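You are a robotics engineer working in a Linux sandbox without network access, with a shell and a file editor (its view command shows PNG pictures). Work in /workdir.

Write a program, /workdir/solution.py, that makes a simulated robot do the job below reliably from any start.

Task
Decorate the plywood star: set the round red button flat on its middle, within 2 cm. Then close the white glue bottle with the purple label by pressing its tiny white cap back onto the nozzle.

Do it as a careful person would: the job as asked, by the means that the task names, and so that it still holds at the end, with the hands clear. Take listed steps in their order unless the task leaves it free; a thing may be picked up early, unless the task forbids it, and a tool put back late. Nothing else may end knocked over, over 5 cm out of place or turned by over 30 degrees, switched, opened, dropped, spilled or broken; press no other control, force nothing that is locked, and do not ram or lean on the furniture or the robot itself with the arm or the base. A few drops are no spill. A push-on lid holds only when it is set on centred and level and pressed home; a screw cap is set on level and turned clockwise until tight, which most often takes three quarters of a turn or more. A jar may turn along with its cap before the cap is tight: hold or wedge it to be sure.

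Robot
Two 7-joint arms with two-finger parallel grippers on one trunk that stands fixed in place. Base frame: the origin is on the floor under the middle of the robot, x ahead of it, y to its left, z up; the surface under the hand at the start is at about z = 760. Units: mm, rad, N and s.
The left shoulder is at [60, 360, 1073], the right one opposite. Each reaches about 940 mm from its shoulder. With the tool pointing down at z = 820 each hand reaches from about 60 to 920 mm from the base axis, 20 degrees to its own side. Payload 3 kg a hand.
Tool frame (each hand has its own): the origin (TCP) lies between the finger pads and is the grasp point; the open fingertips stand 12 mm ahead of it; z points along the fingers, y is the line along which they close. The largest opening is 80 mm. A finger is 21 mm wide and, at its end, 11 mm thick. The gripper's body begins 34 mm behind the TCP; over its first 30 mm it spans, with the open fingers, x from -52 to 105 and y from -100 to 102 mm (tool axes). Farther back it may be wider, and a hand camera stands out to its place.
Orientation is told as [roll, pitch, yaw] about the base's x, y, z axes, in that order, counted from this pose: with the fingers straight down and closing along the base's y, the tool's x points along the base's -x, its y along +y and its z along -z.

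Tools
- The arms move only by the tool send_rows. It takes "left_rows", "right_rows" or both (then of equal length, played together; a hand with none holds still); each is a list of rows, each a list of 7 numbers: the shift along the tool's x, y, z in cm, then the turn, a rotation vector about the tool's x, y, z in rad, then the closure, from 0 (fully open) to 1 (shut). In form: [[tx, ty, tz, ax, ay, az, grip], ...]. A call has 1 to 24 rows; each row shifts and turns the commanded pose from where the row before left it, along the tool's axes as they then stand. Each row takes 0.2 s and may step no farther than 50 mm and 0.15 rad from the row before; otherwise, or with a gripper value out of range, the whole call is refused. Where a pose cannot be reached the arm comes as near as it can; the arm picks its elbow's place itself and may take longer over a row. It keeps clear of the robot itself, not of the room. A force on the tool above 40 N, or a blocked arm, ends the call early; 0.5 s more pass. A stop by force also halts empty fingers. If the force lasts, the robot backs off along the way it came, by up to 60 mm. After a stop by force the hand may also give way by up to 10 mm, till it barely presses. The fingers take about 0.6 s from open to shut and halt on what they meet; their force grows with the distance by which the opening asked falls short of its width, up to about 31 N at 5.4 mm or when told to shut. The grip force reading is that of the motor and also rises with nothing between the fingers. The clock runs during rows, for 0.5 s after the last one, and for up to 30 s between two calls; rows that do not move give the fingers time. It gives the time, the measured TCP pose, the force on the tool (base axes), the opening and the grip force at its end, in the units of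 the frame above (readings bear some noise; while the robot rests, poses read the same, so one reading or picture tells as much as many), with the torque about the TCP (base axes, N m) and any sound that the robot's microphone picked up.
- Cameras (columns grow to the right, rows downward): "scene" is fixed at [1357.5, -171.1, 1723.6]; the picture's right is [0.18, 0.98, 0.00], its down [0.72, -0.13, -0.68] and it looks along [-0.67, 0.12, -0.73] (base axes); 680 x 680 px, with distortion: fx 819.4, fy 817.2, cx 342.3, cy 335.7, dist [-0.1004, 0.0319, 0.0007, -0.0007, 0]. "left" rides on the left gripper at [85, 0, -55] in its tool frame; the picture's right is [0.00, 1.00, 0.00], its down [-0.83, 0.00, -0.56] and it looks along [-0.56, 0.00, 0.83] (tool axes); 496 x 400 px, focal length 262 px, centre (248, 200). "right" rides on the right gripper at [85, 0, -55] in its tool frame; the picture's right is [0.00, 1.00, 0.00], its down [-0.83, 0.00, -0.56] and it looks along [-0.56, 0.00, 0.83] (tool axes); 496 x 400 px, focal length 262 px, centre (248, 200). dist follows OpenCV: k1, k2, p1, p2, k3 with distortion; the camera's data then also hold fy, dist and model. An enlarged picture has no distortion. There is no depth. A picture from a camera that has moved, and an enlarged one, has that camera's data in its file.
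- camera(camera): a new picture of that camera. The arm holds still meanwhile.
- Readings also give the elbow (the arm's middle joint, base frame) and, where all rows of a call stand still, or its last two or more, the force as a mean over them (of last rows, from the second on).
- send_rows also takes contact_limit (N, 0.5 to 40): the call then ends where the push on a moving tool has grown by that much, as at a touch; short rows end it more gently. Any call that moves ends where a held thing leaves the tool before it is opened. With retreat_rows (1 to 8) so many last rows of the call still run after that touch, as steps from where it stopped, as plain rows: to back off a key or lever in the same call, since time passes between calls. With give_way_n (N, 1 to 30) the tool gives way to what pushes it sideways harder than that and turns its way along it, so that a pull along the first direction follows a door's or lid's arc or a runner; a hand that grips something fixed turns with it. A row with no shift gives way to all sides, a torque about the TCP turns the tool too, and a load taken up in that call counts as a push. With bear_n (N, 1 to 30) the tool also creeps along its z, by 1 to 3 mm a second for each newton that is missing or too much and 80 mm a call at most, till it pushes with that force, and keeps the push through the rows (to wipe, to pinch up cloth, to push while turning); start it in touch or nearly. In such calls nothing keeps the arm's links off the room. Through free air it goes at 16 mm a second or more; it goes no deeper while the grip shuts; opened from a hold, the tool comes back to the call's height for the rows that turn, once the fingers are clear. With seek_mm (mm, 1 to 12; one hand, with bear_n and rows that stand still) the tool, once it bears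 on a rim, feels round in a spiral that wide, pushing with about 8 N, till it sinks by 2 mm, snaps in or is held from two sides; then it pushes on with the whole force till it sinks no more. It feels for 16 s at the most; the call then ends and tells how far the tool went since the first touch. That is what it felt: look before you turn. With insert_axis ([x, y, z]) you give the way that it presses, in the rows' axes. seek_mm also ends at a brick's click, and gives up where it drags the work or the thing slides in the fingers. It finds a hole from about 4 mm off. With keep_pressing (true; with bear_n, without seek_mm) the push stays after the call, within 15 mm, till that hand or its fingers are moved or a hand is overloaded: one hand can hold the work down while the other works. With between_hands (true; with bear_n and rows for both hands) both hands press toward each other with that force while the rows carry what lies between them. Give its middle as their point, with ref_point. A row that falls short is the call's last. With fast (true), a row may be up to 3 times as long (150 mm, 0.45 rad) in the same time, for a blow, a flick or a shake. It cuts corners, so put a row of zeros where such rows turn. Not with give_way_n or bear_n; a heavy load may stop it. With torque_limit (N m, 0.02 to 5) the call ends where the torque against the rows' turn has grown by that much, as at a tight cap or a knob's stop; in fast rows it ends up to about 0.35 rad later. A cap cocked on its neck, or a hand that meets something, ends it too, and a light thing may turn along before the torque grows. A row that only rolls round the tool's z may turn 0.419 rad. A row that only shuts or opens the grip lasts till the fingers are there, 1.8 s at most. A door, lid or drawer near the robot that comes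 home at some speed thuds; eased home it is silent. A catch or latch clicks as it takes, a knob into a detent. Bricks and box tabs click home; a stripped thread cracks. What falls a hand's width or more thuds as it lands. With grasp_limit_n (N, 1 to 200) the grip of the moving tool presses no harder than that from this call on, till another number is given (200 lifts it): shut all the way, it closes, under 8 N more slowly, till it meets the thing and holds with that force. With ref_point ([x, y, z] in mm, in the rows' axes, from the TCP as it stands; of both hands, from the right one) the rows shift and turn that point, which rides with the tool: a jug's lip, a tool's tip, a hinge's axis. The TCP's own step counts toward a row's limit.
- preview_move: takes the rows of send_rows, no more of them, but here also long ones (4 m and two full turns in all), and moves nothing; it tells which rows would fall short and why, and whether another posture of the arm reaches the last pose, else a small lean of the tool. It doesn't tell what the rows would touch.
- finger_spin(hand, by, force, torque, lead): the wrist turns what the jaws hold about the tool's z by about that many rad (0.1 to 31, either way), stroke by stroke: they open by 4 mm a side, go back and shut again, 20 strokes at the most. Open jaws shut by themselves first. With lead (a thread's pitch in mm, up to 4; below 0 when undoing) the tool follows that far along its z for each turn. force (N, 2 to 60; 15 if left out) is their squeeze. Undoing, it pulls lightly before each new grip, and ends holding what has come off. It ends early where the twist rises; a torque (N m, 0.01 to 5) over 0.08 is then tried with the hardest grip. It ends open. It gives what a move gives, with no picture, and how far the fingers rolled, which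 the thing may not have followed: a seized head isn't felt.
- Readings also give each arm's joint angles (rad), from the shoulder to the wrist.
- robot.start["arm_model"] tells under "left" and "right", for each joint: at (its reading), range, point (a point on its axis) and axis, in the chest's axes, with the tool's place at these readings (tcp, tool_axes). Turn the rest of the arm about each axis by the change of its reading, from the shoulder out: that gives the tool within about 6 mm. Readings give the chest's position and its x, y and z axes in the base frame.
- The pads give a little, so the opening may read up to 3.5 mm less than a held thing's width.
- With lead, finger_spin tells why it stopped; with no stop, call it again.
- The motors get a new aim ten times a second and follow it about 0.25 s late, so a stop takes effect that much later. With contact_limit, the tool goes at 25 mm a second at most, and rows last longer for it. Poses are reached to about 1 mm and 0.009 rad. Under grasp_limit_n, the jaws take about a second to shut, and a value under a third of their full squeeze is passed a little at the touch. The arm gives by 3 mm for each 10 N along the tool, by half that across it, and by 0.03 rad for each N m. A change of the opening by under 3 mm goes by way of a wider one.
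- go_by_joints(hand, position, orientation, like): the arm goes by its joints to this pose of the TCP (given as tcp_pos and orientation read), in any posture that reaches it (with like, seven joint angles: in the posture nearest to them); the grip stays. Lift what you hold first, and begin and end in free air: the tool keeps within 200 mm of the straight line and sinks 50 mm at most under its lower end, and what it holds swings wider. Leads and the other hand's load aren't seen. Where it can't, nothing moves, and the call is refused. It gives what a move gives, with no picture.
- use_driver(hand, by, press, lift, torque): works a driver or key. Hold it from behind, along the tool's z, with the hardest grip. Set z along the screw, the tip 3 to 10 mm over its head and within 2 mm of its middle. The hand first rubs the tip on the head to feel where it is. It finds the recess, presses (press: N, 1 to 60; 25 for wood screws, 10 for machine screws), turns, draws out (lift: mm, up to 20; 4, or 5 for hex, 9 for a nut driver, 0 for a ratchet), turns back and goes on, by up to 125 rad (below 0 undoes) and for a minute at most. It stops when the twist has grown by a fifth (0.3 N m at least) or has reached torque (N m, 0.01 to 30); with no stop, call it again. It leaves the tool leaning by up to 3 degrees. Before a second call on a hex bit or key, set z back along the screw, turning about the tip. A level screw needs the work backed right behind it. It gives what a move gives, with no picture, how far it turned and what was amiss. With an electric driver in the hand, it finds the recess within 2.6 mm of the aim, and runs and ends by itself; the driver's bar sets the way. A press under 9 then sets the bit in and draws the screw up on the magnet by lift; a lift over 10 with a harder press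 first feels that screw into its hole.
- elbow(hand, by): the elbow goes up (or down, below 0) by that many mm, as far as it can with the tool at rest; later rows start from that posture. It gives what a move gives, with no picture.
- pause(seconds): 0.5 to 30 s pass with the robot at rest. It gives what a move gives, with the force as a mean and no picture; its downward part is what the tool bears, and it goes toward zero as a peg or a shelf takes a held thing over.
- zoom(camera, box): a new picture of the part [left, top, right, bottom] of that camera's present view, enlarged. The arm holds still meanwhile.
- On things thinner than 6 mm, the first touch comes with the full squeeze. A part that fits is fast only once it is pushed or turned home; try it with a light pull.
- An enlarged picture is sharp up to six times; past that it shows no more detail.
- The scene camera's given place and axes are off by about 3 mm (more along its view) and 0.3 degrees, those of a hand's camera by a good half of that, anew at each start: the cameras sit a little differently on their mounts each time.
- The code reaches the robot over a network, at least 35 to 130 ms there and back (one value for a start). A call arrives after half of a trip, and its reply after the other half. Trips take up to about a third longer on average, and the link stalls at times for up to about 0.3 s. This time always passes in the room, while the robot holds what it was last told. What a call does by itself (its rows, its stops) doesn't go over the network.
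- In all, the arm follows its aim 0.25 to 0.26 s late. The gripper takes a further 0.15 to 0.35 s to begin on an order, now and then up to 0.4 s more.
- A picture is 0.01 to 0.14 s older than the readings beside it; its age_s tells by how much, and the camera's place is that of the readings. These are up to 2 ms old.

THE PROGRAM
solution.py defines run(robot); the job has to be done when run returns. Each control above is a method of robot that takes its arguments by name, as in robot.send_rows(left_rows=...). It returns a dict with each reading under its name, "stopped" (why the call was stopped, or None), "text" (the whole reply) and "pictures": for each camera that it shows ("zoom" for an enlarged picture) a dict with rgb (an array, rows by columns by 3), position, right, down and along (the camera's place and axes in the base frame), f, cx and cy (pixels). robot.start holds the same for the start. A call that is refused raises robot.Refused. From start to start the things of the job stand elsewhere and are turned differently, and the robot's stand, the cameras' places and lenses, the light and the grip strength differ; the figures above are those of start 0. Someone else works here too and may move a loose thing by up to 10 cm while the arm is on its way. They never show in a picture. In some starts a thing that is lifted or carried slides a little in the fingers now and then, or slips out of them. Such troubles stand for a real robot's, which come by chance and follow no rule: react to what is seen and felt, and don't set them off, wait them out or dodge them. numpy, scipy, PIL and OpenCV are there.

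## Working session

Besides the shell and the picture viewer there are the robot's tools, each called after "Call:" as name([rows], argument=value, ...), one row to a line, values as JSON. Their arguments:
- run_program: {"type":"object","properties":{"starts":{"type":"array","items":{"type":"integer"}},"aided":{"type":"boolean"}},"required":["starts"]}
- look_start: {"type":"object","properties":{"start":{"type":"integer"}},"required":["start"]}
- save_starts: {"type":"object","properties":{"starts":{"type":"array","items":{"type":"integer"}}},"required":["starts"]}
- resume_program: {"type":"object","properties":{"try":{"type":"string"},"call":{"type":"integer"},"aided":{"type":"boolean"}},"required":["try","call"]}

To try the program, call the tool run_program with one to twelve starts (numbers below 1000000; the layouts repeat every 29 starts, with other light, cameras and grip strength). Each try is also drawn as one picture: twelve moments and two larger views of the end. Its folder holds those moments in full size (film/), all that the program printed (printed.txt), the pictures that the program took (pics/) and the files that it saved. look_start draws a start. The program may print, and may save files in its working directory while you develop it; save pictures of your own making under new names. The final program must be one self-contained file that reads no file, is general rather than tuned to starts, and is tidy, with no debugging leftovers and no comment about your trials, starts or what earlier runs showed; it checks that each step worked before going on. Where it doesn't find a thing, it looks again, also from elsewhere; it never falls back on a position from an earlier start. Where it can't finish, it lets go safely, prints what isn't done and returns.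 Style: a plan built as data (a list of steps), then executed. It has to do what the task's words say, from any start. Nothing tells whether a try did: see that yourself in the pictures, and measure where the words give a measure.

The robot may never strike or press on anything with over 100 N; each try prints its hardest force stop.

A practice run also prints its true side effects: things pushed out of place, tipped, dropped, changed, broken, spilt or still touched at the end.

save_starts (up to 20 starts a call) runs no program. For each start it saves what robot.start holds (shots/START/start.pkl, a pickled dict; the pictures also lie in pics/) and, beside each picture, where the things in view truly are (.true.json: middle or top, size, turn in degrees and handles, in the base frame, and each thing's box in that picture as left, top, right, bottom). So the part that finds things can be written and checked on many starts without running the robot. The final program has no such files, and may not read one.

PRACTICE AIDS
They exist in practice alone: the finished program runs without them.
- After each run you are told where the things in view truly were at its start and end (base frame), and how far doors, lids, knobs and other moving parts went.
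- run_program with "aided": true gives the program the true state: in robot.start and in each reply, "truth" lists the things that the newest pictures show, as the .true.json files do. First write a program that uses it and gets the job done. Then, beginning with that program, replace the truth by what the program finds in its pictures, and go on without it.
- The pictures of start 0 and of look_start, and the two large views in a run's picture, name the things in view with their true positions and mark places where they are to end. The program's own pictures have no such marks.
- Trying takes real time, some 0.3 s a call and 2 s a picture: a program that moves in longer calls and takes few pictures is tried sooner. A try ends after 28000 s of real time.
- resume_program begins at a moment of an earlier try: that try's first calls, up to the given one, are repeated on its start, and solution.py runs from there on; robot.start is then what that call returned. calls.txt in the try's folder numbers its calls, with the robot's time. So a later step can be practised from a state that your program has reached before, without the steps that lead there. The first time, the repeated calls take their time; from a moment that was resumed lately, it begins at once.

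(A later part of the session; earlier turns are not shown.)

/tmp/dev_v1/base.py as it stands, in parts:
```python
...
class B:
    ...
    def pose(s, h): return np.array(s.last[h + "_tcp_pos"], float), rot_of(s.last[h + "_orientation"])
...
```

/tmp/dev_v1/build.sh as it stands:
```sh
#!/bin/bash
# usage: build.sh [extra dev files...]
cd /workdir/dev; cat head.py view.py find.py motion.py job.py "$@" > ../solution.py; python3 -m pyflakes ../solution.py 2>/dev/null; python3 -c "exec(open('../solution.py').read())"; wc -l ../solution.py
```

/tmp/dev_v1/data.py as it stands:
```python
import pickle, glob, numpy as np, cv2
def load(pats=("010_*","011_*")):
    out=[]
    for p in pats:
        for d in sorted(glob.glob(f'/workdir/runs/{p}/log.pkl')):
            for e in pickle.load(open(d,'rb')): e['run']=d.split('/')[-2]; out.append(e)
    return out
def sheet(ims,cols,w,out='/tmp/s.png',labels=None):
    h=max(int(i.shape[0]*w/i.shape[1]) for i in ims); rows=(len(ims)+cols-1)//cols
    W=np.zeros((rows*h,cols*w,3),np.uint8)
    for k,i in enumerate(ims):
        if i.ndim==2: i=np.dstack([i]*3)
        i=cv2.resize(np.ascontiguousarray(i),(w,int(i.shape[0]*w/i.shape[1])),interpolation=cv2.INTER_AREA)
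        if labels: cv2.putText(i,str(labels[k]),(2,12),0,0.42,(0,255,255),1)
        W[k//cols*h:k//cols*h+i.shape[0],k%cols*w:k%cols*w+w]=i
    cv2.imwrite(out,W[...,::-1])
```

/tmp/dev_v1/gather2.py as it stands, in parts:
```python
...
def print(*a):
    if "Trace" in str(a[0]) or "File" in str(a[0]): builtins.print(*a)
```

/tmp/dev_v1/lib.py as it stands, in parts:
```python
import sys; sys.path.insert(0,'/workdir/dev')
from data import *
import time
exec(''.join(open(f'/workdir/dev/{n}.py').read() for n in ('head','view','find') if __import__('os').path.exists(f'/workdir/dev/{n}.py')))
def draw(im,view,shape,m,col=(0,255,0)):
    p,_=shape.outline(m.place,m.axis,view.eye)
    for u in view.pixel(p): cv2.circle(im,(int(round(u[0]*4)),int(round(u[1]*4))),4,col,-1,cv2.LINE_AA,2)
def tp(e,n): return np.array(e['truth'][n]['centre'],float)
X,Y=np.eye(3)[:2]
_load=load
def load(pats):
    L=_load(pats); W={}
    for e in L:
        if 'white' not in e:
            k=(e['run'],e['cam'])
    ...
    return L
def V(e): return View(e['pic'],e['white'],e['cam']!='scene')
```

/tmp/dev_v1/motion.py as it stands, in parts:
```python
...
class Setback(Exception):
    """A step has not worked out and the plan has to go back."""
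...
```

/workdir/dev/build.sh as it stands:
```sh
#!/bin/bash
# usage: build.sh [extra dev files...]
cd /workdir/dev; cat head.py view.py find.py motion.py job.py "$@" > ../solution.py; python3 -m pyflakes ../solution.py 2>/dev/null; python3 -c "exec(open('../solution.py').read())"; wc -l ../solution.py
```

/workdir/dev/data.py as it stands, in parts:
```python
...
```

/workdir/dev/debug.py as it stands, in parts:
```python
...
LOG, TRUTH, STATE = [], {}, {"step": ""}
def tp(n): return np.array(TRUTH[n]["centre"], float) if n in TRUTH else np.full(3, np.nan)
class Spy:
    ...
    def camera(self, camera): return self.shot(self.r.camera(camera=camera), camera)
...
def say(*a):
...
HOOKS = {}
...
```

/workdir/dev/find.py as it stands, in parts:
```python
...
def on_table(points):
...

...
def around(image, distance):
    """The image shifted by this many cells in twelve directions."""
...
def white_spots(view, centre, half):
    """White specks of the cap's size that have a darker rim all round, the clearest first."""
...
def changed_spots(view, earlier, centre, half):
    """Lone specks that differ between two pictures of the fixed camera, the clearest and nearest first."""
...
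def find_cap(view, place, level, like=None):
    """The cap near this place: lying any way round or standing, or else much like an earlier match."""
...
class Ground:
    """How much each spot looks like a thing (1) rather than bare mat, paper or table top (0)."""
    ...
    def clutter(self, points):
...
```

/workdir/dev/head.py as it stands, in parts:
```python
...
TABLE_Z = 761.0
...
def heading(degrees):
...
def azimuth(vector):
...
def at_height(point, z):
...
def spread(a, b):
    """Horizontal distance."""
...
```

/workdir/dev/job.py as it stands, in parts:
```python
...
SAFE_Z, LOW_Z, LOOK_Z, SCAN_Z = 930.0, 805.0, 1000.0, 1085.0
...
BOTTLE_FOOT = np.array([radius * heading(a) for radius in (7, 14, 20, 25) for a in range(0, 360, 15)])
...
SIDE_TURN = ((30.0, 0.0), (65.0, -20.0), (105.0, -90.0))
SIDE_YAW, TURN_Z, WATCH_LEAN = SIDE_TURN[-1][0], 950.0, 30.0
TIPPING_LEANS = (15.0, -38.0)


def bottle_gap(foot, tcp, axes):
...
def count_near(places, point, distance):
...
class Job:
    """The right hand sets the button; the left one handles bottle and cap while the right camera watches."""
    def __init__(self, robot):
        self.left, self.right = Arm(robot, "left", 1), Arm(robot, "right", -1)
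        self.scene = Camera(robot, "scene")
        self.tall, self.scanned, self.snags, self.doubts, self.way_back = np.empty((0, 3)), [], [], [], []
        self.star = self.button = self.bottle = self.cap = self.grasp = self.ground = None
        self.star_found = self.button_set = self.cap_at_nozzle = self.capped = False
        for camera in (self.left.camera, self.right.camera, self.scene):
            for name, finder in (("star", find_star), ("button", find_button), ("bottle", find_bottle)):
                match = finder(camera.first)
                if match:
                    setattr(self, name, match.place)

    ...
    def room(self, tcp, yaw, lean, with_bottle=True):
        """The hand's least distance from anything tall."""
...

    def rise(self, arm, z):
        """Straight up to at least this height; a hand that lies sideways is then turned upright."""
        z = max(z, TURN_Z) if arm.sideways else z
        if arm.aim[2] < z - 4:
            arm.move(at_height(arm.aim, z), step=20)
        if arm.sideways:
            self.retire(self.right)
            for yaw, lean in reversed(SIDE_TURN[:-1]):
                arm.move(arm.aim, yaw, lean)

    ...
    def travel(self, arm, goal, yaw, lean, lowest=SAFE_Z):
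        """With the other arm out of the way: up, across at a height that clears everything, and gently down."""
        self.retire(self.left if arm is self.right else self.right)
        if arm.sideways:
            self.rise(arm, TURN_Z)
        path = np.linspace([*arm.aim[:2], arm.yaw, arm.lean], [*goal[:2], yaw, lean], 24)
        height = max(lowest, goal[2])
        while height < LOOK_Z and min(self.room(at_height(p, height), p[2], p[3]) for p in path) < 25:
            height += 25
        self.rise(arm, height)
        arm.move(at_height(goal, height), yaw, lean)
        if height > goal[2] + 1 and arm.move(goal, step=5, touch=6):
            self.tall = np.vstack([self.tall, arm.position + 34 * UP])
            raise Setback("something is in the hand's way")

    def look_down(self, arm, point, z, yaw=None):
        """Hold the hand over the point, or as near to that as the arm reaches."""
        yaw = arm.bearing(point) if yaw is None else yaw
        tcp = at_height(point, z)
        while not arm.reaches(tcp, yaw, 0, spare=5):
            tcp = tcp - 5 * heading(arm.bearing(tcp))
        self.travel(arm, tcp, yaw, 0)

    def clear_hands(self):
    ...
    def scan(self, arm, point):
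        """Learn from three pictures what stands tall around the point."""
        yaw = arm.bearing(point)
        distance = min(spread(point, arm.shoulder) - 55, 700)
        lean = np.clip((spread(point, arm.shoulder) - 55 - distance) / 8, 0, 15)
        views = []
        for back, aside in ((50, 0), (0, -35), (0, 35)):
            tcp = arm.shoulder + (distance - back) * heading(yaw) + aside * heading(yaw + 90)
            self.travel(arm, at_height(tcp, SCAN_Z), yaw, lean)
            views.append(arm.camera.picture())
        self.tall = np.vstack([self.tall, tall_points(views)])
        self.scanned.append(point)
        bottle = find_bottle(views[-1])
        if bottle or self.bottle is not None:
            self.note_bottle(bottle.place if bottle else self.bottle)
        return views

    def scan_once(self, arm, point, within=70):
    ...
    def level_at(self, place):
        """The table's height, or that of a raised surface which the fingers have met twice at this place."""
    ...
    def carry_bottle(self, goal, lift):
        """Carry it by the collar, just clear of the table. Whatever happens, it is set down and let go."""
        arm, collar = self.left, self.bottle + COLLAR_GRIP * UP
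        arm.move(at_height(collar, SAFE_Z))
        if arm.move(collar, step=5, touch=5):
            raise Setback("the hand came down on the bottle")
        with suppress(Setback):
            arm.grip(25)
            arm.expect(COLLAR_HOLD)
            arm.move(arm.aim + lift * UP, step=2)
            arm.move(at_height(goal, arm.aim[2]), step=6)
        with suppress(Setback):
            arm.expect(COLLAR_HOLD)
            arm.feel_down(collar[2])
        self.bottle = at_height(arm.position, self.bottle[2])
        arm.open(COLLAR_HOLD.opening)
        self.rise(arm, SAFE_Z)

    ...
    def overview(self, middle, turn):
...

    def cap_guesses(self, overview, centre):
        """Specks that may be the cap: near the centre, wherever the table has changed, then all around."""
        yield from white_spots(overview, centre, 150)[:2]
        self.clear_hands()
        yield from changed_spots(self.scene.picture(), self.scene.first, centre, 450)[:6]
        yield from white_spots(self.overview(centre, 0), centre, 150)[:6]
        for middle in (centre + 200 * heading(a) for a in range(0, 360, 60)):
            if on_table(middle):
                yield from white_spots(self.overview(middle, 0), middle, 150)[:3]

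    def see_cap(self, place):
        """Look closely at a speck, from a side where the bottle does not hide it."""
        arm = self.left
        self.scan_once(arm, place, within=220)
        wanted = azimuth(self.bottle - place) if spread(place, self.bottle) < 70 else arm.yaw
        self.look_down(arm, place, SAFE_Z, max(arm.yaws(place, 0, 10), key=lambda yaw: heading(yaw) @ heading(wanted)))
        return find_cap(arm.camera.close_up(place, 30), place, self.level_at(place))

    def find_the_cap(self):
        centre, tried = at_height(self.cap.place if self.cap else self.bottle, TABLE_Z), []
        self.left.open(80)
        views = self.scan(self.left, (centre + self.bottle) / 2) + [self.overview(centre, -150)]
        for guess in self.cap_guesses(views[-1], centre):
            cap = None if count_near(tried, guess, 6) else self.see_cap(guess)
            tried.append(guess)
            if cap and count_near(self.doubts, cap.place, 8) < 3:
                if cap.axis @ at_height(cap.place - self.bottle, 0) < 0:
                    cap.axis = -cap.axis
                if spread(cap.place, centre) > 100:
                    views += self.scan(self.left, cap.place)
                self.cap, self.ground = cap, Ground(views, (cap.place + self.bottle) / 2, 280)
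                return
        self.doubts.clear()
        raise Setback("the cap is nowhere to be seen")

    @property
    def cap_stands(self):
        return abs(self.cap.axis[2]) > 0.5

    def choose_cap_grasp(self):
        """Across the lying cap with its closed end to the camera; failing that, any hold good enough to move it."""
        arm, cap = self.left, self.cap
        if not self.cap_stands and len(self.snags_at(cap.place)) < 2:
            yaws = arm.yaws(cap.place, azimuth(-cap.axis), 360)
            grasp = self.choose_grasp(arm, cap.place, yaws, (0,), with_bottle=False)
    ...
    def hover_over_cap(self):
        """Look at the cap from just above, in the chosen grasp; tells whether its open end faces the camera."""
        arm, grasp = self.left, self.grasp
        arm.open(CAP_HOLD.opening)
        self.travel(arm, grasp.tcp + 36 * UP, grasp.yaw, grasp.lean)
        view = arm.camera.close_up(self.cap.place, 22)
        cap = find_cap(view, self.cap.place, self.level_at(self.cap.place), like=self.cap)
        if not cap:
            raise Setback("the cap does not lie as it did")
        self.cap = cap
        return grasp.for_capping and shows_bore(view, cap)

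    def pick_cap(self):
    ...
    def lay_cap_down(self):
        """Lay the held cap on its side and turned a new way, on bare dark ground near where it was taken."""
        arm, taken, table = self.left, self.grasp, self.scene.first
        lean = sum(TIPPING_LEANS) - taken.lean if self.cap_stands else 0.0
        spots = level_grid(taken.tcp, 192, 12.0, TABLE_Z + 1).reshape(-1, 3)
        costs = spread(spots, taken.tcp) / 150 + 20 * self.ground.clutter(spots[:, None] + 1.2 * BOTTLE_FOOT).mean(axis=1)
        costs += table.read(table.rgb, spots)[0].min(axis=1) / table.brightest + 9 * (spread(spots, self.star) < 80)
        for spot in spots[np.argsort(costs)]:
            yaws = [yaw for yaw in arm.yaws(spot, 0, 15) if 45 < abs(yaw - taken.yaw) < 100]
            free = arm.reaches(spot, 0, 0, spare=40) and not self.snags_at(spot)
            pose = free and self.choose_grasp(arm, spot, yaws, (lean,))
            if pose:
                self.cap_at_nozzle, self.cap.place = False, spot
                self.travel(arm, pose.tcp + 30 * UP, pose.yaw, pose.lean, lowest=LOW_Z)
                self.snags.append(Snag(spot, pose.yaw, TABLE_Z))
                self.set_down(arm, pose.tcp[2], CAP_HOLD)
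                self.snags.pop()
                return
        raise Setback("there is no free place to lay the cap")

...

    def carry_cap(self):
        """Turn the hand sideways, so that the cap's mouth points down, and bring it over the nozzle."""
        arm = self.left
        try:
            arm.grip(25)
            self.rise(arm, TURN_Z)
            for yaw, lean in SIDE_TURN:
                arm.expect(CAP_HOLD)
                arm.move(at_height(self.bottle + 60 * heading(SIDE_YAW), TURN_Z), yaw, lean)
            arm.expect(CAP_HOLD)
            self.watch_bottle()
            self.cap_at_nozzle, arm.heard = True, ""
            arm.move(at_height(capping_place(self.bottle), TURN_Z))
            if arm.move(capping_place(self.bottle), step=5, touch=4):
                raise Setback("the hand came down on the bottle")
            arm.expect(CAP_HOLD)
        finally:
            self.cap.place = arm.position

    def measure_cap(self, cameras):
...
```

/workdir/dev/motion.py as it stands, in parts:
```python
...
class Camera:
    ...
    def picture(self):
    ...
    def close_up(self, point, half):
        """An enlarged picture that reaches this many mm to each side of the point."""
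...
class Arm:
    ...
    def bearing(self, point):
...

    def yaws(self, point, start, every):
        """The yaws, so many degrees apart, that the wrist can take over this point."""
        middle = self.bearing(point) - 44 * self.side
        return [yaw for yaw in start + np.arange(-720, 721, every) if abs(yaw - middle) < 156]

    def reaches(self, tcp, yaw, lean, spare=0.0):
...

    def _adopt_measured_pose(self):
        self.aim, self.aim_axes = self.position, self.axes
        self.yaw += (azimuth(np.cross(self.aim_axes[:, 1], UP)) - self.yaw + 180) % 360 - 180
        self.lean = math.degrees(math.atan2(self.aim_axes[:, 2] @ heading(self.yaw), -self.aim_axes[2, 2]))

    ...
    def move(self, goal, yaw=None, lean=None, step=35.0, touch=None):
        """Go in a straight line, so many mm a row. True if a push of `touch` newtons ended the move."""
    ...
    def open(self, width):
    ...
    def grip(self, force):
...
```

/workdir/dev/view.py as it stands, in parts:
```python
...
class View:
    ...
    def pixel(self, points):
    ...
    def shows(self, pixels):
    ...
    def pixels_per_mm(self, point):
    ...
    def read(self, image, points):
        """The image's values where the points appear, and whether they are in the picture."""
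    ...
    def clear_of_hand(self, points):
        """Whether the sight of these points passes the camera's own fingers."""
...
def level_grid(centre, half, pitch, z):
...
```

```bash
cd /workdir; python3 - <<'E'
import re
p='dev/motion.py'; s=open(p).read()
s=s.replace('''    def _adopt_measured_pose(self):''','''    def within_reach(self, tcp, yaw, lean, spare=0.0):
        """The point itself, or the nearest one towards the shoulder that the hand can get to."""
        while not self.reaches(tcp, yaw, lean, spare):
            tcp = tcp - 5 * heading(self.bearing(tcp))
        return tcp

    def _adopt_measured_pose(self):''',1)
open(p,'w').write(s)

p='dev/job.py'; s=open(p).read()
def rep(a,b):
    global s
    assert s.count(a)==1,a
    s=s.replace(a,b)
rep('''        self.tall, self.scanned, self.snags, self.doubts, self.way_back = np.empty((0, 3)), [], [], [], []
        self.star = self.button = self.bottle = self.cap = self.grasp = self.ground = None
''','''        self.tall = np.empty((0, 3))
        self.scanned, self.snags, self.blanks, self.doubts, self.way_back = [], [], [], [], []
        self.star = self.button = self.bottle = self.cap = self.cap_last_at = self.grasp = self.ground = None
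''')
rep('''    def rise(self, arm, z):''','''    def passable(self, start, end, z):
        """Whether the hand has room between two poses (x, y, yaw, lean); it may begin or end in a tight spot."""
        rooms = np.array([self.room(at_height(pose, z), *pose[2:]) for pose in np.linspace(start, end, 24)])
        ramp = np.arange(24) - 1.0
        return (rooms > np.minimum(rooms[0] + ramp, rooms[-1] + ramp[::-1]).clip(4, 25)).all()

    def rise(self, arm, z):''')
rep('''            arm.move(at_height(arm.aim, z), step=20)
''','''            arm.move(arm.within_reach(at_height(arm.aim, z), arm.yaw, arm.lean), step=20)
''')
rep('''        path = np.linspace([*arm.aim[:2], arm.yaw, arm.lean], [*goal[:2], yaw, lean], 24)
        height = max(lowest, goal[2])
        while height < LOOK_Z and min(self.room(at_height(p, height), p[2], p[3]) for p in path) < 25:
            height += 25
        self.rise(arm, height)
        arm.move(at_height(goal, height), yaw, lean)
''','''        height = max(lowest, goal[2])
        while height < LOOK_Z and not self.passable((*arm.aim[:2], arm.yaw, arm.lean), (*goal[:2], yaw, lean), height):
            height += 25
        self.rise(arm, height)
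        arm.move(arm.within_reach(at_height(goal, height), yaw, lean), yaw, lean)
''')
rep('''        tcp = at_height(point, z)
        while not arm.reaches(tcp, yaw, 0, spare=5):
            tcp = tcp - 5 * heading(arm.bearing(tcp))
        self.travel(arm, tcp, yaw, 0)
''','''        self.travel(arm, arm.within_reach(at_height(point, z), yaw, 0, spare=5), yaw, 0)
        if arm.closure == 1.0 and not arm.holds:
            arm.open(80)
''')
rep(s[s.index('    def cap_guesses('):s.index('    @property\n    def cap_stands')],'''    def cap_guesses(self, overview, centre):
        """Specks that may be the cap: near the centre, wherever the table has changed, then all around."""
        def freshest(spots, count):
            return sorted(spots, key=lambda spot: count_near(self.blanks, spot, 8))[:count]

        yield from freshest(white_spots(overview, centre, 150), 2)
        self.clear_hands()
        yield from freshest(changed_spots(self.scene.picture(), self.scene.first, centre, 450), 6)
        yield from freshest(white_spots(self.overview(centre, 0), centre, 150), 6)
        for middle in (centre + 200 * heading(a) for a in range(0, 360, 60)):
            if on_table(middle):
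                yield from freshest(white_spots(self.overview(middle, 0), middle, 150), 3)

    def see_cap(self, place):
        """Look closely at a speck, from a side where the bottle does not hide it."""
        arm = self.left
        wanted = arm.yaw if arm.reaches(at_height(place, SAFE_Z), 0, 0) else arm.bearing(place)
        if spread(place, self.bottle) < 70:
            wanted = azimuth(self.bottle - place)
        with suppress(Setback):
            self.scan_once(arm, place, within=220)
            yaw = max(arm.yaws(place, 0, 10), key=lambda option: heading(option) @ heading(wanted))
            self.look_down(arm, place, SAFE_Z, yaw)
            return find_cap(arm.camera.close_up(place, 30), place, self.level_at(place))
        return None

    def find_the_cap(self):
        centre = at_height(self.bottle if self.cap_last_at is None else self.cap_last_at, TABLE_Z)
        earlier = len(self.blanks)
        self.left.open(80)
        views = self.scan(self.left, (centre + self.bottle) / 2) + [self.overview(centre, -150)]
        for guess in self.cap_guesses(views[-1], centre):
            if count_near(self.blanks[earlier:], guess, 6):
                continue
            cap = self.see_cap(guess)
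            if cap and count_near(self.doubts, cap.place, 8) < MOST_DOUBTS:
                if cap.axis @ at_height(cap.place - self.bottle, 0) < 0:
                    cap.axis = -cap.axis
                if spread(cap.place, centre) > 100:
                    views += self.scan(self.left, cap.place)
                self.cap, self.ground = cap, Ground(views, (cap.place + self.bottle) / 2, 280)
                return
            self.blanks.append(guess)
        self.doubts.clear()
        raise Setback("the cap is nowhere to be seen")

''')
rep('''        if not cap:
            raise Setback("the cap does not lie as it did")
        self.cap = cap
''','''        if not cap:
            self.doubts += [self.cap.place] * MOST_DOUBTS
            raise Setback("what looked like the cap does not look so from close by")
        self.cap, self.cap_last_at = cap, cap.place
''')
rep('''TIPPING_LEANS = (15.0, -38.0)
''','''TIPPING_LEANS = (15.0, -38.0)
MOST_DOUBTS = 3
''')
rep('''                self.cap_at_nozzle, self.cap.place = False, spot
''','''                self.cap_at_nozzle, self.cap_last_at = False, spot
''')
rep('''    def carry_cap(self):''','''    def turn_low(self, arm, yaw):
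        """Turn the loaded hand close above the table, where a drop does least harm, if there is room nearby."""
        spots = level_grid(arm.aim, 100, 20.0, LOW_Z).reshape(-1, 3)
        costs = spread(spots, arm.aim) + 200 * self.ground.clutter(spots[:, None] + 2 * BOTTLE_FOOT).mean(axis=1)
        for spot in spots[np.argsort(costs)]:
            here, there, turned = (*arm.aim[:2], arm.yaw, 0), (*spot[:2], arm.yaw, 0), (*spot[:2], yaw, 0)
            if (arm.reaches(spot, 0, 0, spare=10) and self.passable(there, turned, LOW_Z)
                    and self.passable(here, there, LOW_Z)):
                arm.move(spot, step=20)
                arm.move(spot, yaw)
                return

    def carry_cap(self):''')
rep('''            arm.grip(25)
            self.rise(arm, TURN_Z)
''','''            arm.grip(25)
            self.turn_low(arm, SIDE_TURN[0][0])
            self.rise(arm, TURN_Z)
''')
rep('''            self.cap.place = arm.position
''','''            self.cap_last_at = arm.position
''')
open(p,'w').write(s)
E
grep -n "18 \* UP" dev/job.py
```

```text
209:        arm.move(arm.aim + 18 * UP, step=8)
```

```bash
cd /workdir; sed -i 's/arm.move(arm.aim + 18 \* UP, step=8)/arm.move(arm.aim + 30 * UP, step=10)/' dev/job.py
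cat > dev/drop.py <<'E'

# ======== test the recovery: let the cap fall at random places
def dropping(job, act):
    rng = STATE.setdefault("rng", np.random.default_rng(int(abs(job.left.robot.start["left_tcp_pos"][0] * 10)) + SALT))
    STATE["drops"] = STATE.get("drops", 0) + 1
    if STATE["drops"] > DROPS: return act(job)
    arm = job.left
    while True:
        spot = at_height(job.bottle + [rng.uniform(-90, 130), rng.uniform(-150, 150), 0], rng.choice([805, 805, 830, 870]))
        yaw = rng.choice(arm.yaws(spot, 0, 5))
        if job.room(spot, yaw, 0) > 10 and arm.reaches(spot, yaw, 0, 5): break
    try:
        job.travel(arm, spot, yaw, 0, lowest=LOW_Z)
        arm.open(30)
    finally: job.cap_last_at = arm.position
    say("   DROPPED at", spot, yaw)
    raise Setback("dropped on purpose")
HOOKS["bring the cap over the nozzle"] = dropping
DROPS, SALT = 3, 0
PLAN = [s for s in PLAN if "button" not in s.name and "star" not in s.name and "look the" not in s.name]
_init = Job.__init__
def init(self, robot):
    _init(self, robot)
    self.star = tp([k for k in TRUTH if "star" in k][0])
Job.__init__ = init
E
cat > dev/resume.py <<'E'

# ======== resume from a moment without pictures
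_run2 = run
def run(robot):
    class R:
        Refused = robot.Refused
        start = dict(robot.start)
        def __getattr__(self, n): return getattr(robot, n)
    r = R(); r.start["pictures"] = {}
    for c in ("left", "right", "scene"):
        rep = robot.camera(camera=c); r.start["pictures"][c] = rep["pictures"][c]
        for t in rep.get("truth", []): TRUTH[t["name"]] = t
    _run2(r)
PLAN = [s for s in PLAN if "button" not in s.name and "star" not in s.name and "look the" not in s.name]
_init = Job.__init__
def init(self, robot):
    _init(self, robot)
    self.star = tp([k for k in TRUTH if "star" in k][0]); self.cap_last_at = tp("glue cap") if "glue cap" in TRUTH else self.left.position
Job.__init__ = init
E
dev/build.sh debug.py resume.py; python3 -m pyflakes solution.py 2>/dev/null | head; sed -n '164,172p' runs/019_start21/calls.txt | cut -c1-200
```

```text
1483 ../solution.py
164 269.9 s send_rows
165 270.7 s send_rows
166 271.5 s send_rows
167 273.8 s send_rows
168 274.6 s send_rows
169 275.4 s send_rows
170 277.0 s send_rows
171 279.0 s send_rows
172 279.1 s camera
```

Call:
resume_program(try="019_start21", call=180, aided=true)

```text
start 21: the program ran to its end; ended at 756 s after 396 calls; force stops 0; side effects: none; picture: runs/020_start21/film.png
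truly, at the start (base frame, mm): button middle [679.0, -130.0, 762.0], turned -137.0 degrees; plywood star middle [749.0, 20.0, 763.0], turned -32.0 degrees; glue bottle middle [719.0, 129.0, 823.0], turned 60.0 degrees; elf right lower leg middle [561.0, 254.0, 763.0], turned to 0.0 degrees (shut 0.0, open 45.0); cutting mat middle [550.0, 250.0, 761.0], turned -90.0 degrees; elf left lower leg middle [530.0, 349.0, 763.0], turned to -0.0 degrees (shut 0.0, open -45.0); elf right thigh middle [616.0, 279.0, 763.0], turned to 0.0 degrees (shut 0.0, open 40.0); elf left thigh middle [595.0, 351.0, 763.0], turned to -0.0 degrees (shut 0.0, open -40.0); white card middle [559.0, 106.0, 762.0]; pick-up tool middle [562.0, 90.0, 768.0], turned -20.0 degrees; elf right forearm middle [698.0, 242.0, 763.0], turned to 0.0 degrees (shut 0.0, open 80.0); stud pot lid middle [572.0, -189.0, 764.0], turned -90.0 degrees; stud pot middle [522.0, -134.0, 769.0], turned -90.0 degrees; pick-up tool cap middle [544.0, 40.0, 768.0], turned -20.0 degrees; gift tag middle [570.0, -285.0, 761.0], turned -84.0 degrees; elf right upper arm middle [731.0, 287.0, 763.0], turned to 0.0 degrees (shut 0.0, open 60.0)
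truly, at the end (base frame, mm): button middle [749.0, 18.0, 767.0], turned 151.0 degrees; plywood star middle [749.0, 20.0, 763.0], turned -32.0 degrees; glue bottle middle [661.0, 87.0, 823.0], turned 62.0 degrees; embossing folder middle [584.0, -430.0, 822.0], turned to -0.0 degrees (shut 0.0, open 100.0); press bed middle [595.0, -430.0, 816.0], slid to 0.0 (shut 0.0, open 172.0); elf left lower leg middle [530.0, 349.0, 763.0], turned to -0.0 degrees (shut 0.0, open -45.0); press crank middle [680.0, -454.0, 848.0], turned to 0.0 degrees (shut 0.0, open 1080.0); elf left thigh middle [595.0, 351.0, 763.0], turned to -0.0 degrees (shut 0.0, open -40.0); gift tag middle [570.0, -285.0, 761.0], turned -84.0 degrees; pencil middle [295.0, -430.0, 764.0], turned -82.0 degrees; cutting mat middle [550.0, 250.0, 761.0], turned -90.0 degrees; elf right lower leg middle [561.0, 254.0, 763.0], turned to 0.0 degrees (shut 0.0, open 45.0); ball stylus middle [426.0, 558.0, 767.0], turned -128.0 degrees; eraser middle [360.0, -540.0, 766.0], turned -20.0 degrees; elf right thigh middle [616.0, 279.0, 763.0], turned to 0.0 degrees (shut 0.0, open 40.0); embossing press middle [680.0, -430.0, 818.0], turned -90.0 degrees
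truly, parts that move: elf right lower leg turns from 0 (shut) to 45 (open) degrees: 0 at the start, 0 to 0 on the way, 0 at the end; elf left lower leg turns from 0 (shut) to -45 (open) degrees: -0 at the start, -0 to -0 on the way, -0 at the end; elf right thigh turns from 0 (shut) to 40 (open) degrees: 0 at the start, 0 to 0 on the way, 0 at the end; elf left thigh turns from 0 (shut) to -40 (open) degrees: -0 at the start, -0 to -0 on the way, -0 at the end; elf right forearm turns from 0 (shut) to 80 (open) degrees: 0 at the start, 0 to 0 on the way, 0 at the end; elf right upper arm turns from 0 (shut) to 60 (open) degrees: 0 at the start, 0 to 0 on the way, 0 at the end; elf left forearm turns from 0 (shut) to -80 (open) degrees: -0 at the start, -0 to -0 on the way, -0 at the end; embossing folder turns from 0 (shut) to 100 (open) degrees: -0 at the start, -0 to -0 on the way, -0 at the end
Could not find the cap: the cap is nowhere to be seen.
Could not find the cap: the cap is nowhere to be seen.
Could not find the cap: the arm fell short.
Could not find the bottle: the arm fell short.
Could not find the cap: the cap is nowhere to be seen.
Giving up on the step: find the cap.
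Not done: the button is not set on the star.
Not done: the glue bottle is not closed.
```

```bash
cd /workdir; grep -v drift runs/020_start21/notes.txt | cut -c1-200 | awk '{print}' | head -150 | cut -c1-150
```

```text
find the bottle [call 0, t=278.7]
find the cap [call 2, t=285.1]
    see_cap [544.3 356.2 767. ] None true [603. 125. 767.]
    see_cap [482.3 404.2 767. ] None true [603. 125. 767.]
    see_cap [578.3 143.2 766. ] None true [603. 125. 767.]
      stop the arm fell short [ 165.4  420.7 1085. ] [ 190.4  401.6 1084.1] [-0.9, 0.1, 0.6] 79.90
      stop the arm fell short [ 165.4  420.7 1085. ] [ 188.9  403.  1084.1] [-0.7, 1.1, -0.2] 79.90
      stop the arm fell short [ 165.4  420.7 1085. ] [ 188.9  402.9 1084.2] [0.3, 0.5, 0.8] 79.90
    see_cap [256.3 473.2 766. ] None true [603. 125. 767.]
    see_cap [724.3 570.2 767. ] None true [603. 125. 767.]
    see_cap [698.3 571.2 767. ] None true [603. 125. 767.]
    see_cap [527.3 573.2 767. ] None true [603. 125. 767.]
    see_cap [673.3 572.2 767. ] None true [603. 125. 767.]
    see_cap [551.3 573.2 767. ] None true [603. 125. 767.]
    see_cap [575.3 573.2 767. ] None true [603. 125. 767.]
    see_cap [779.3 569.2 767. ] None true [603. 125. 767.]
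    see_cap [795.3 455.2 767. ] None true [603. 125. 767.]
    see_cap [795.3 479.2 767. ] None true [603. 125. 767.]
    see_cap [650.3 575.4 767. ] None true [603. 125. 767.]
      stop stopped in row 6 (left hand): the arm was blocked; the commanded pose  [699.3 821.4 930. ] [690.  820.  945.2] [0.1, -0.1, 0.6] 79.90
    see_cap [699.3 821.4 767. ] None true [603. 125. 767.]
      stop stopped in row 2 (left hand): the arm was blocked (hand on something o [701.1 815.6 930. ] [697.8 817.4 938.3] [0.6, -0.4, 0.1] 79.90
    see_cap [709.3 821.4 767. ] None true [603. 125. 767.]
    see_cap [473.3 576.4 767. ] None true [603. 125. 767.]
    see_cap [618.3 575.4 767. ] None true [603. 125. 767.]
    see_cap [548.3 821.4 767. ] None true [603. 125. 767.]
    see_cap [324.3 552.2 767. ] None true [603. 125. 767.]
    see_cap [519.3 570.2 767. ] None true [603. 125. 767.]
    see_cap [445.3 571.2 767. ] None true [603. 125. 767.]
    see_cap [656.3 212.  767. ] None true [603. 125. 767.]
    see_cap [530.3 266.  767. ] None true [603. 125. 767.]
    see_cap [475.3 400.  767. ] None true [603. 125. 767.]
    see_cap [792.3 178.  767. ] None true [603. 125. 767.]
    see_cap [788.3 290.  767. ] None true [603. 125. 767.]
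    see_cap [792.3 203.  767. ] None true [603. 125. 767.]
  SETBACK the cap is nowhere to be seen
find the bottle [call 113, t=424.9]
find the cap [call 116, t=428.4]
    see_cap [480.3 570.2 767. ] None true [603. 125. 767.]
    see_cap [458.3 429.2 767. ] None true [603. 125. 767.]
    see_cap [424.3 575.2 766. ] None true [603. 125. 767.]
      stop the arm fell short [ 146.3  347.8 1085. ] [ 178.4  374.  1082.6] [-0.1, -0.8, 0.6] 79.90
      stop the arm fell short [ 146.3  347.8 1085. ] [ 178.7  374.  1082.9] [0.0, 0.5, -0.6] 79.90
      stop the arm fell short [ 146.3  347.8 1085. ] [ 178.7  374.  1082.9] [-0.3, 0.4, -0.5] 79.90
    see_cap [250.3 333.2 766. ] None true [603. 125. 767.]
      stop the arm fell short [254.3 471.2 930. ] [ 218.2  474.  1022.3] [0.9, 0.1, 0.4] 79.90
      stop the arm fell short [254.3 471.2 930. ] [ 217.7  474.  1022.1] [0.0, 0.6, 0.7] 79.90
      stop the arm fell short [254.3 471.2 930. ] [ 217.7  474.  1022.1] [-1.1, 0.0, -0.5] 79.90
    see_cap [254.3 471.2 766. ] None true [603. 125. 767.]
    see_cap [580.3 141.2 766. ] None true [603. 125. 767.]
    see_cap [610.3 467.2 767. ] None true [603. 125. 767.]
    see_cap [620.3 472.2 767. ] None true [603. 125. 767.]
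    see_cap [745.3 571.2 767. ] None true [603. 125. 767.]
    see_cap [753.3 418.2 767. ] None true [603. 125. 767.]
    see_cap [604.3 458.2 767. ] None true [603. 125. 767.]
    see_cap [604.3 443.2 767. ] None true [603. 125. 767.]
    see_cap [795.3 505.2 767. ] None true [603. 125. 767.]
    see_cap [781.3 444.2 767. ] None true [603. 125. 767.]
    see_cap [770.3 429.2 767. ] None true [603. 125. 767.]
      stop the arm fell short [721.9 787.  930. ] [696.1 709.1 975.6] [0.6, 0.4, -0.5] 79.90
      stop the arm fell short [721.9 787.  930. ] [696.  709.3 975.6] [-0.2, -0.2, 0.1] 79.90
      stop the arm fell short [721.9 787.  930. ] [696.  709.3 975.6] [-0.4, -0.5, -0.7] 79.90
    see_cap [730.3 792.4 767. ] None true [603. 125. 767.]
      stop the arm fell short [707.  812.8 930. ] [696.2 709.3 975.5] [0.2, -1.0, 0.1] 79.90
      stop the arm fell short [707.  812.8 930. ] [696.7 709.1 975.3] [0.0, 0.9, 0.5] 79.90
      stop the arm fell short [707.  812.8 930. ] [697.1 710.3 974.2] [-0.3, 0.1, 0.6] 79.90
    see_cap [719.3 821.4 767. ] None true [603. 125. 767.]
    see_cap [764.3 560.4 767. ] None true [603. 125. 767.]
    see_cap [594.3 576.4 767. ] None true [603. 125. 767.]
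    see_cap [581.3 560.4 767. ] None true [603. 125. 767.]
    see_cap [573.3 560.4 767. ] None true [603. 125. 767.]
    see_cap [543.3 571.2 767. ] None true [603. 125. 767.]
    see_cap [446.3 429.2 767. ] None true [603. 125. 767.]
    see_cap [421.3 454.2 767. ] None true [603. 125. 767.]
    see_cap [623.3 251.  767. ] None true [603. 125. 767.]
    see_cap [574.3 301.  767. ] None true [603. 125. 767.]
    see_cap [647.3 243.  767. ] None true [603. 125. 767.]
    see_cap [791.3 228.  767. ] None true [603. 125. 767.]
    see_cap [791.3 253.  767. ] None true [603. 125. 767.]
    see_cap [678.3 204.  767. ] None true [603. 125. 767.]
  SETBACK the cap is nowhere to be seen
find the bottle [call 222, t=556.2]
find the cap [call 225, t=559.8]
    see_cap [625.3 569.2 767. ] None true [603. 125. 767.]
    see_cap [506.3 380.2 767. ] None true [603. 125. 767.]
    see_cap [406.3 461.2 766. ] None true [603. 125. 767.]
    see_cap [424.3 577.2 766. ] None true [603. 125. 767.]
      stop the arm fell short [254.3 471.2 930. ] [272.6 484.7 931.4] [0.2, -0.1, 0.7] 79.90
      stop the arm fell short [254.3 471.2 930. ] [272.7 484.6 931.3] [0.1, 0.3, -0.3] 79.90
      stop the arm fell short [254.3 471.2 930. ] [272.2 483.7 932.4] [-0.2, 0.3, 0.3] 79.90
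    see_cap [254.3 471.2 766. ] None true [603. 125. 767.]
    see_cap [745.3 411.2 767. ] None true [603. 125. 767.]
    see_cap [748.3 552.2 767. ] None true [603. 125. 767.]
    see_cap [756.3 554.2 767. ] None true [603. 125. 767.]
    see_cap [721.3 429.2 767. ] None true [603. 125. 767.]
    see_cap [724.3 555.2 767. ] None true [603. 125. 767.]
    see_cap [748.3 528.2 767. ] None true [603. 125. 767.]
    see_cap [779.3 552.2 767. ] None true [603. 125. 767.]
    see_cap [796.3 432.2 767. ] None true [603. 125. 767.]
    see_cap [777.3 411.2 767. ] None true [603. 125. 767.]
    see_cap [775.3 576.4 767. ] None true [603. 125. 767.]
      stop the arm fell short [701.3 753.4 930. ] [733.1 678.4 929.6] [0.2, -0.8, -0.4] 79.90
      stop the arm fell short [701.3 753.4 930. ] [732.4 679.6 929.4] [-0.5, 0.2, 0.2] 79.90
      stop the arm fell short [701.3 753.4 930. ] [731.5 680.9 929.5] [0.3, 0.6, -0.5] 79.90
    see_cap [701.3 753.4 767. ] None true [603. 125. 767.]
      stop the arm fell short [728.3 775.4 930. ] [731.6 680.7 929.9] [-0.4, 0.5, -0.3] 79.90
      stop the arm fell short [728.3 775.4 930. ] [731.6 680.8 929.9] [1.4, 0.4, 0.3] 79.90
      stop the arm fell short [728.3 775.4 930. ] [731.6 680.7 929.9] [-0.1, -0.4, 0.3] 79.90
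    see_cap [728.3 775.4 767. ] None true [603. 125. 767.]
      stop the arm fell short [ 731.6  680.7 1000. ] [733.1 678.2 949.5] [0.7, -0.5, 0.3] 79.90
      stop the arm fell short [ 731.6  680.7 1000. ] [732.7 677.3 958.3] [0.0, -0.1, -1.4] 79.90
      stop the arm fell short [ 731.6  680.7 1000. ] [732.6 677.3 964.4] [0.3, 0.0, -0.7] 79.90
  SETBACK the arm fell short
find the bottle [call 288, t=632.9]
      stop the arm fell short [ 732.6  677.2 1000. ] [732.2 675.7 973.8] [-0.1, -0.3, 0.1] 79.90
      stop the arm fell short [ 732.6  677.2 1000. ] [732.8 674.5 977.6] [0.0, -0.2, -0.2] 79.90
      stop the arm fell short [ 732.6  677.2 1000. ] [732.7 674.3 980.1] [-0.5, 0.2, 0.0] 79.90
  SETBACK the arm fell short
find the bottle [call 293, t=636.9]
      stop the arm fell short [ 732.7  674.2 1000. ] [732.9 673.9 988.5] [0.0, -1.1, -0.4] 79.90
find the cap [call 297, t=642.5]
    see_cap [457.3 480.2 767. ] None true [603. 125. 767.]
    see_cap [535.3 359.2 767. ] None true [603. 125. 767.]
      stop the arm fell short [254.3 473.2 930. ] [279.6 460.9 946. ] [0.7, -0.5, -0.3] 79.90
      stop the arm fell short [254.3 473.2 930. ] [278.6 461.9 945.1] [0.2, -0.2, -0.3] 79.90
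      stop the arm fell short [254.3 473.2 930. ] [277.8 463.4 943.9] [-0.8, -0.4, -0.6] 79.90
    see_cap [254.3 473.2 766. ] None true [603. 125. 767.]
    see_cap [748.3 429.2 767. ] None true [603. 125. 767.]
    see_cap [747.3 506.2 767. ] None true [603. 125. 767.]
    see_cap [696.3 555.2 767. ] None true [603. 125. 767.]
    see_cap [672.3 552.2 767. ] None true [603. 125. 767.]
    see_cap [748.3 479.2 767. ] None true [603. 125. 767.]
    see_cap [733.3 555.2 767. ] None true [603. 125. 767.]
    see_cap [779.3 503.2 767. ] None true [603. 125. 767.]
    see_cap [779.3 528.2 767. ] None true [603. 125. 767.]
    see_cap [779.3 540.2 767. ] None true [603. 125. 767.]
      stop the arm fell short [707.7 807.2 930. ] [690.1 714.8 973.2] [-0.1, -0.3, -0.1] 79.90
      stop the arm fell short [707.7 807.2 930. ] [689.6 714.8 973.5] [-0.1, -0.1, -0.1] 79.90
      stop the arm fell short [707.7 807.2 930. ] [689.6 714.8 973.5] [0.6, -0.2, 0.2] 79.90
    see_cap [728.3 821.4 767. ] None true [603. 125. 767.]
      stop the arm fell short [702.3 804.4 930. ] [690.4 714.4 973.2] [-0.7, -0.9, -0.6] 79.90
      stop the arm fell short [702.3 804.4 930. ] [690.3 714.3 972.8] [-0.1, 0.6, 0.3] 79.90
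      stop the arm fell short [702.3 804.4 930. ] [690.3 714.3 972.8] [-0.8, -0.3, -0.2] 79.90
    see_cap [702.3 804.4 767. ] None true [603. 125. 767.]
      stop the arm fell short [710.4 801.7 930. ] [690.3 714.3 972.8] [-0.5, 0.2, -0.1] 79.90
      stop the arm fell short [710.4 801.7 930. ] [690.3 714.3 972.8] [-0.2, 0.7, 0.0] 79.90
      stop the arm fell short [710.4 801.7 930. ] [690.3 714.3 972.8] [0.7, 0.3, -0.4] 79.90
    see_cap [739.3 821.4 767. ] None true [603. 125. 767.]
      stop the arm fell short [ 690.3  714.3 1000. ] [690.2 713.5 986.6] [-0.7, -0.6, 0.1] 79.90
    see_cap [642.3 574.4 767. ] None true [603. 125. 767.]
```

```bash
cd /workdir; cat > /tmp/a.py <<'E'
exec(open('/workdir/dev/lib.py').read())
L=load(('020_start21',))
c=np.array([603,125,767.])
sel=[]
for e in L:
    v=V(e)
    if e['cam']!='right' and v.shows(v.pixel(c)) and v.clear_of_hand(c): sel.append((v.pixels_per_mm(c),e))
sel.sort(key=lambda s:-s[0])
print([(round(s[0],1),s[1]['call'],s[1]['tag']) for s in sel[:12]])
ov=[e for e in L if e['tag']=='overview']
far=[e for e in L if e['tag']=='scan' and e['pic']['position'][1]>450]
ims=[s[1]['pic']['rgb'] for s in sel[:3]]+[[e for e in L if e['cam']=='scene'][0]['pic']['rgb']]+[e['pic']['rgb'] for e in far[:2]]
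sheet(ims,3,480)
E
python3 /tmp/a.py
```

```text
[(np.float64(6.3), 149, 'see_cap'), (np.float64(6.3), 20, 'see_cap'), (np.float64(1.0), 297, 'sights'), (np.float64(1.0), 116, 'sights'), (np.float64(1.0), 225, 'sights'), (np.float64(1.0), 2, 'sights'), (np.float64(0.8), 18, 'cap_guesses'), (np.float64(0.8), 132, 'cap_guesses'), (np.float64(0.8), 241, 'cap_guesses'), (np.float64(0.8), 313, 'cap_guesses'), (np.float64(0.7), 8, 'scan'), (np.float64(0.7), 303, 'scan')]
```

View /tmp/s.png

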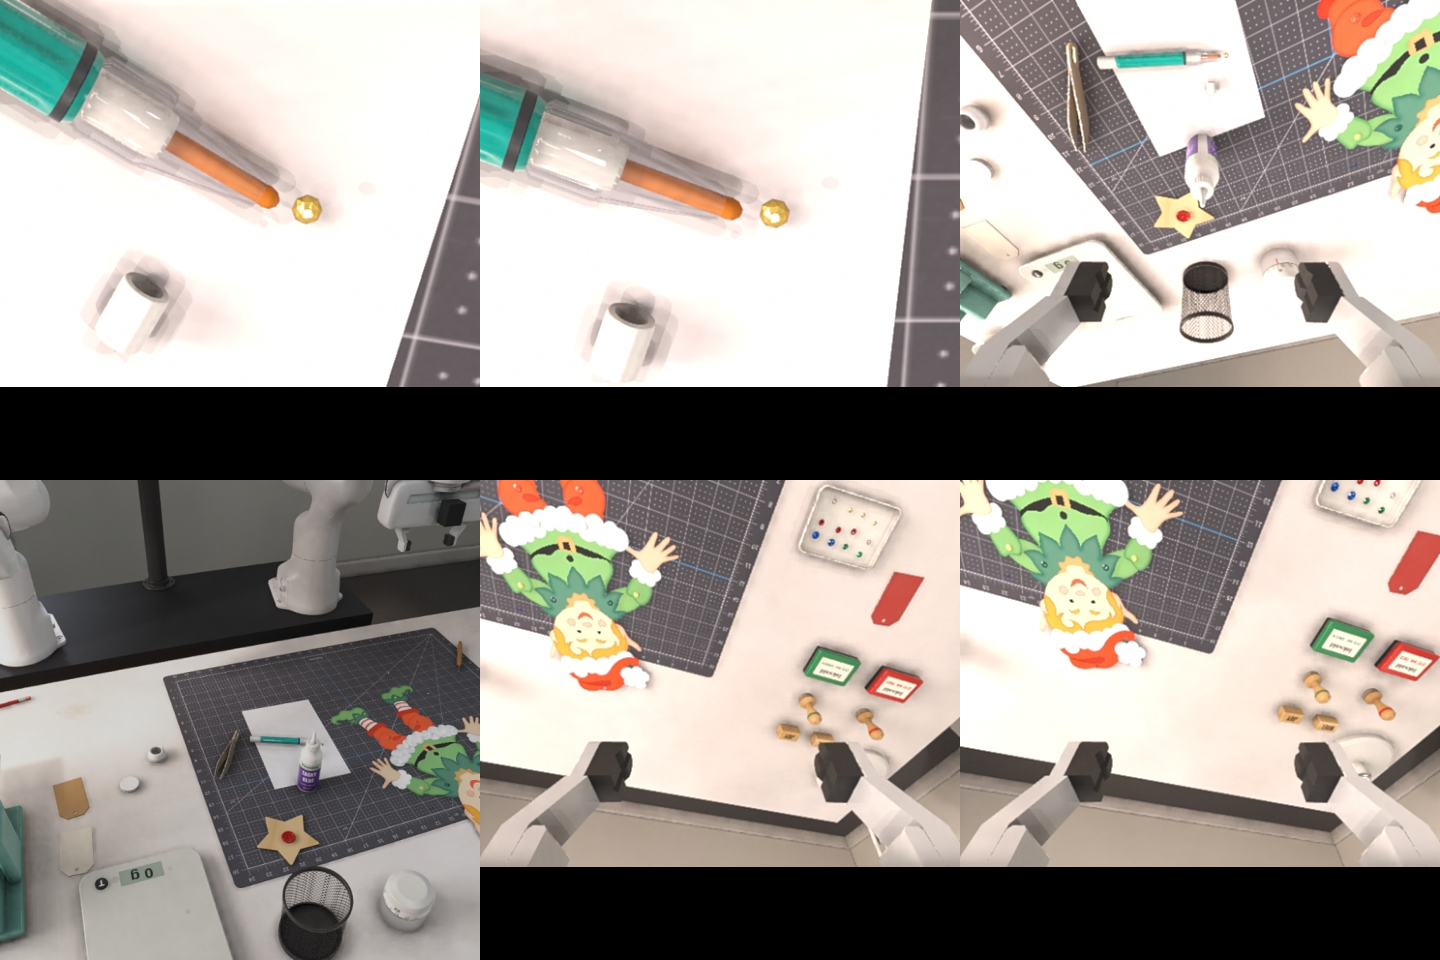

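```bash
cd /workdir; python3 - <<'E'
p='dev/motion.py'; s=open(p).read()
def rep(a,b):
    global s
    assert s.count(a)==1,a
    s=s.replace(a,b)
rep('''    def yaws(self, point, start, every):''','''    def serves(self, point):
        """Whether the point lies on the part of the table, ahead and inwards, that this arm works on."""
        return 300 < spread(point, self.shoulder) < 900 and -50 < self.side * self.bearing(point) < 15

    def yaws(self, point, start, every):''')
open(p,'w').write(s)
p='dev/job.py'; s=open(p).read()
rep('''            return sorted(spots, key=lambda spot: count_near(self.blanks, spot, 8))[:count]''','''            return sorted(filter(self.left.serves, spots), key=lambda spot: count_near(self.blanks, spot, 8))[:count]''')
rep('''            if on_table(middle):
''','''            if self.left.serves(middle):
''')
rep('''        distance = min(spread(point, arm.shoulder) - 55, 700)
''','''        distance = np.clip(spread(point, arm.shoulder) - 55, 330, 700)
''')
open(p,'w').write(s)
E
dev/build.sh debug.py drop.py
```

```text
1493 ../solution.py
```

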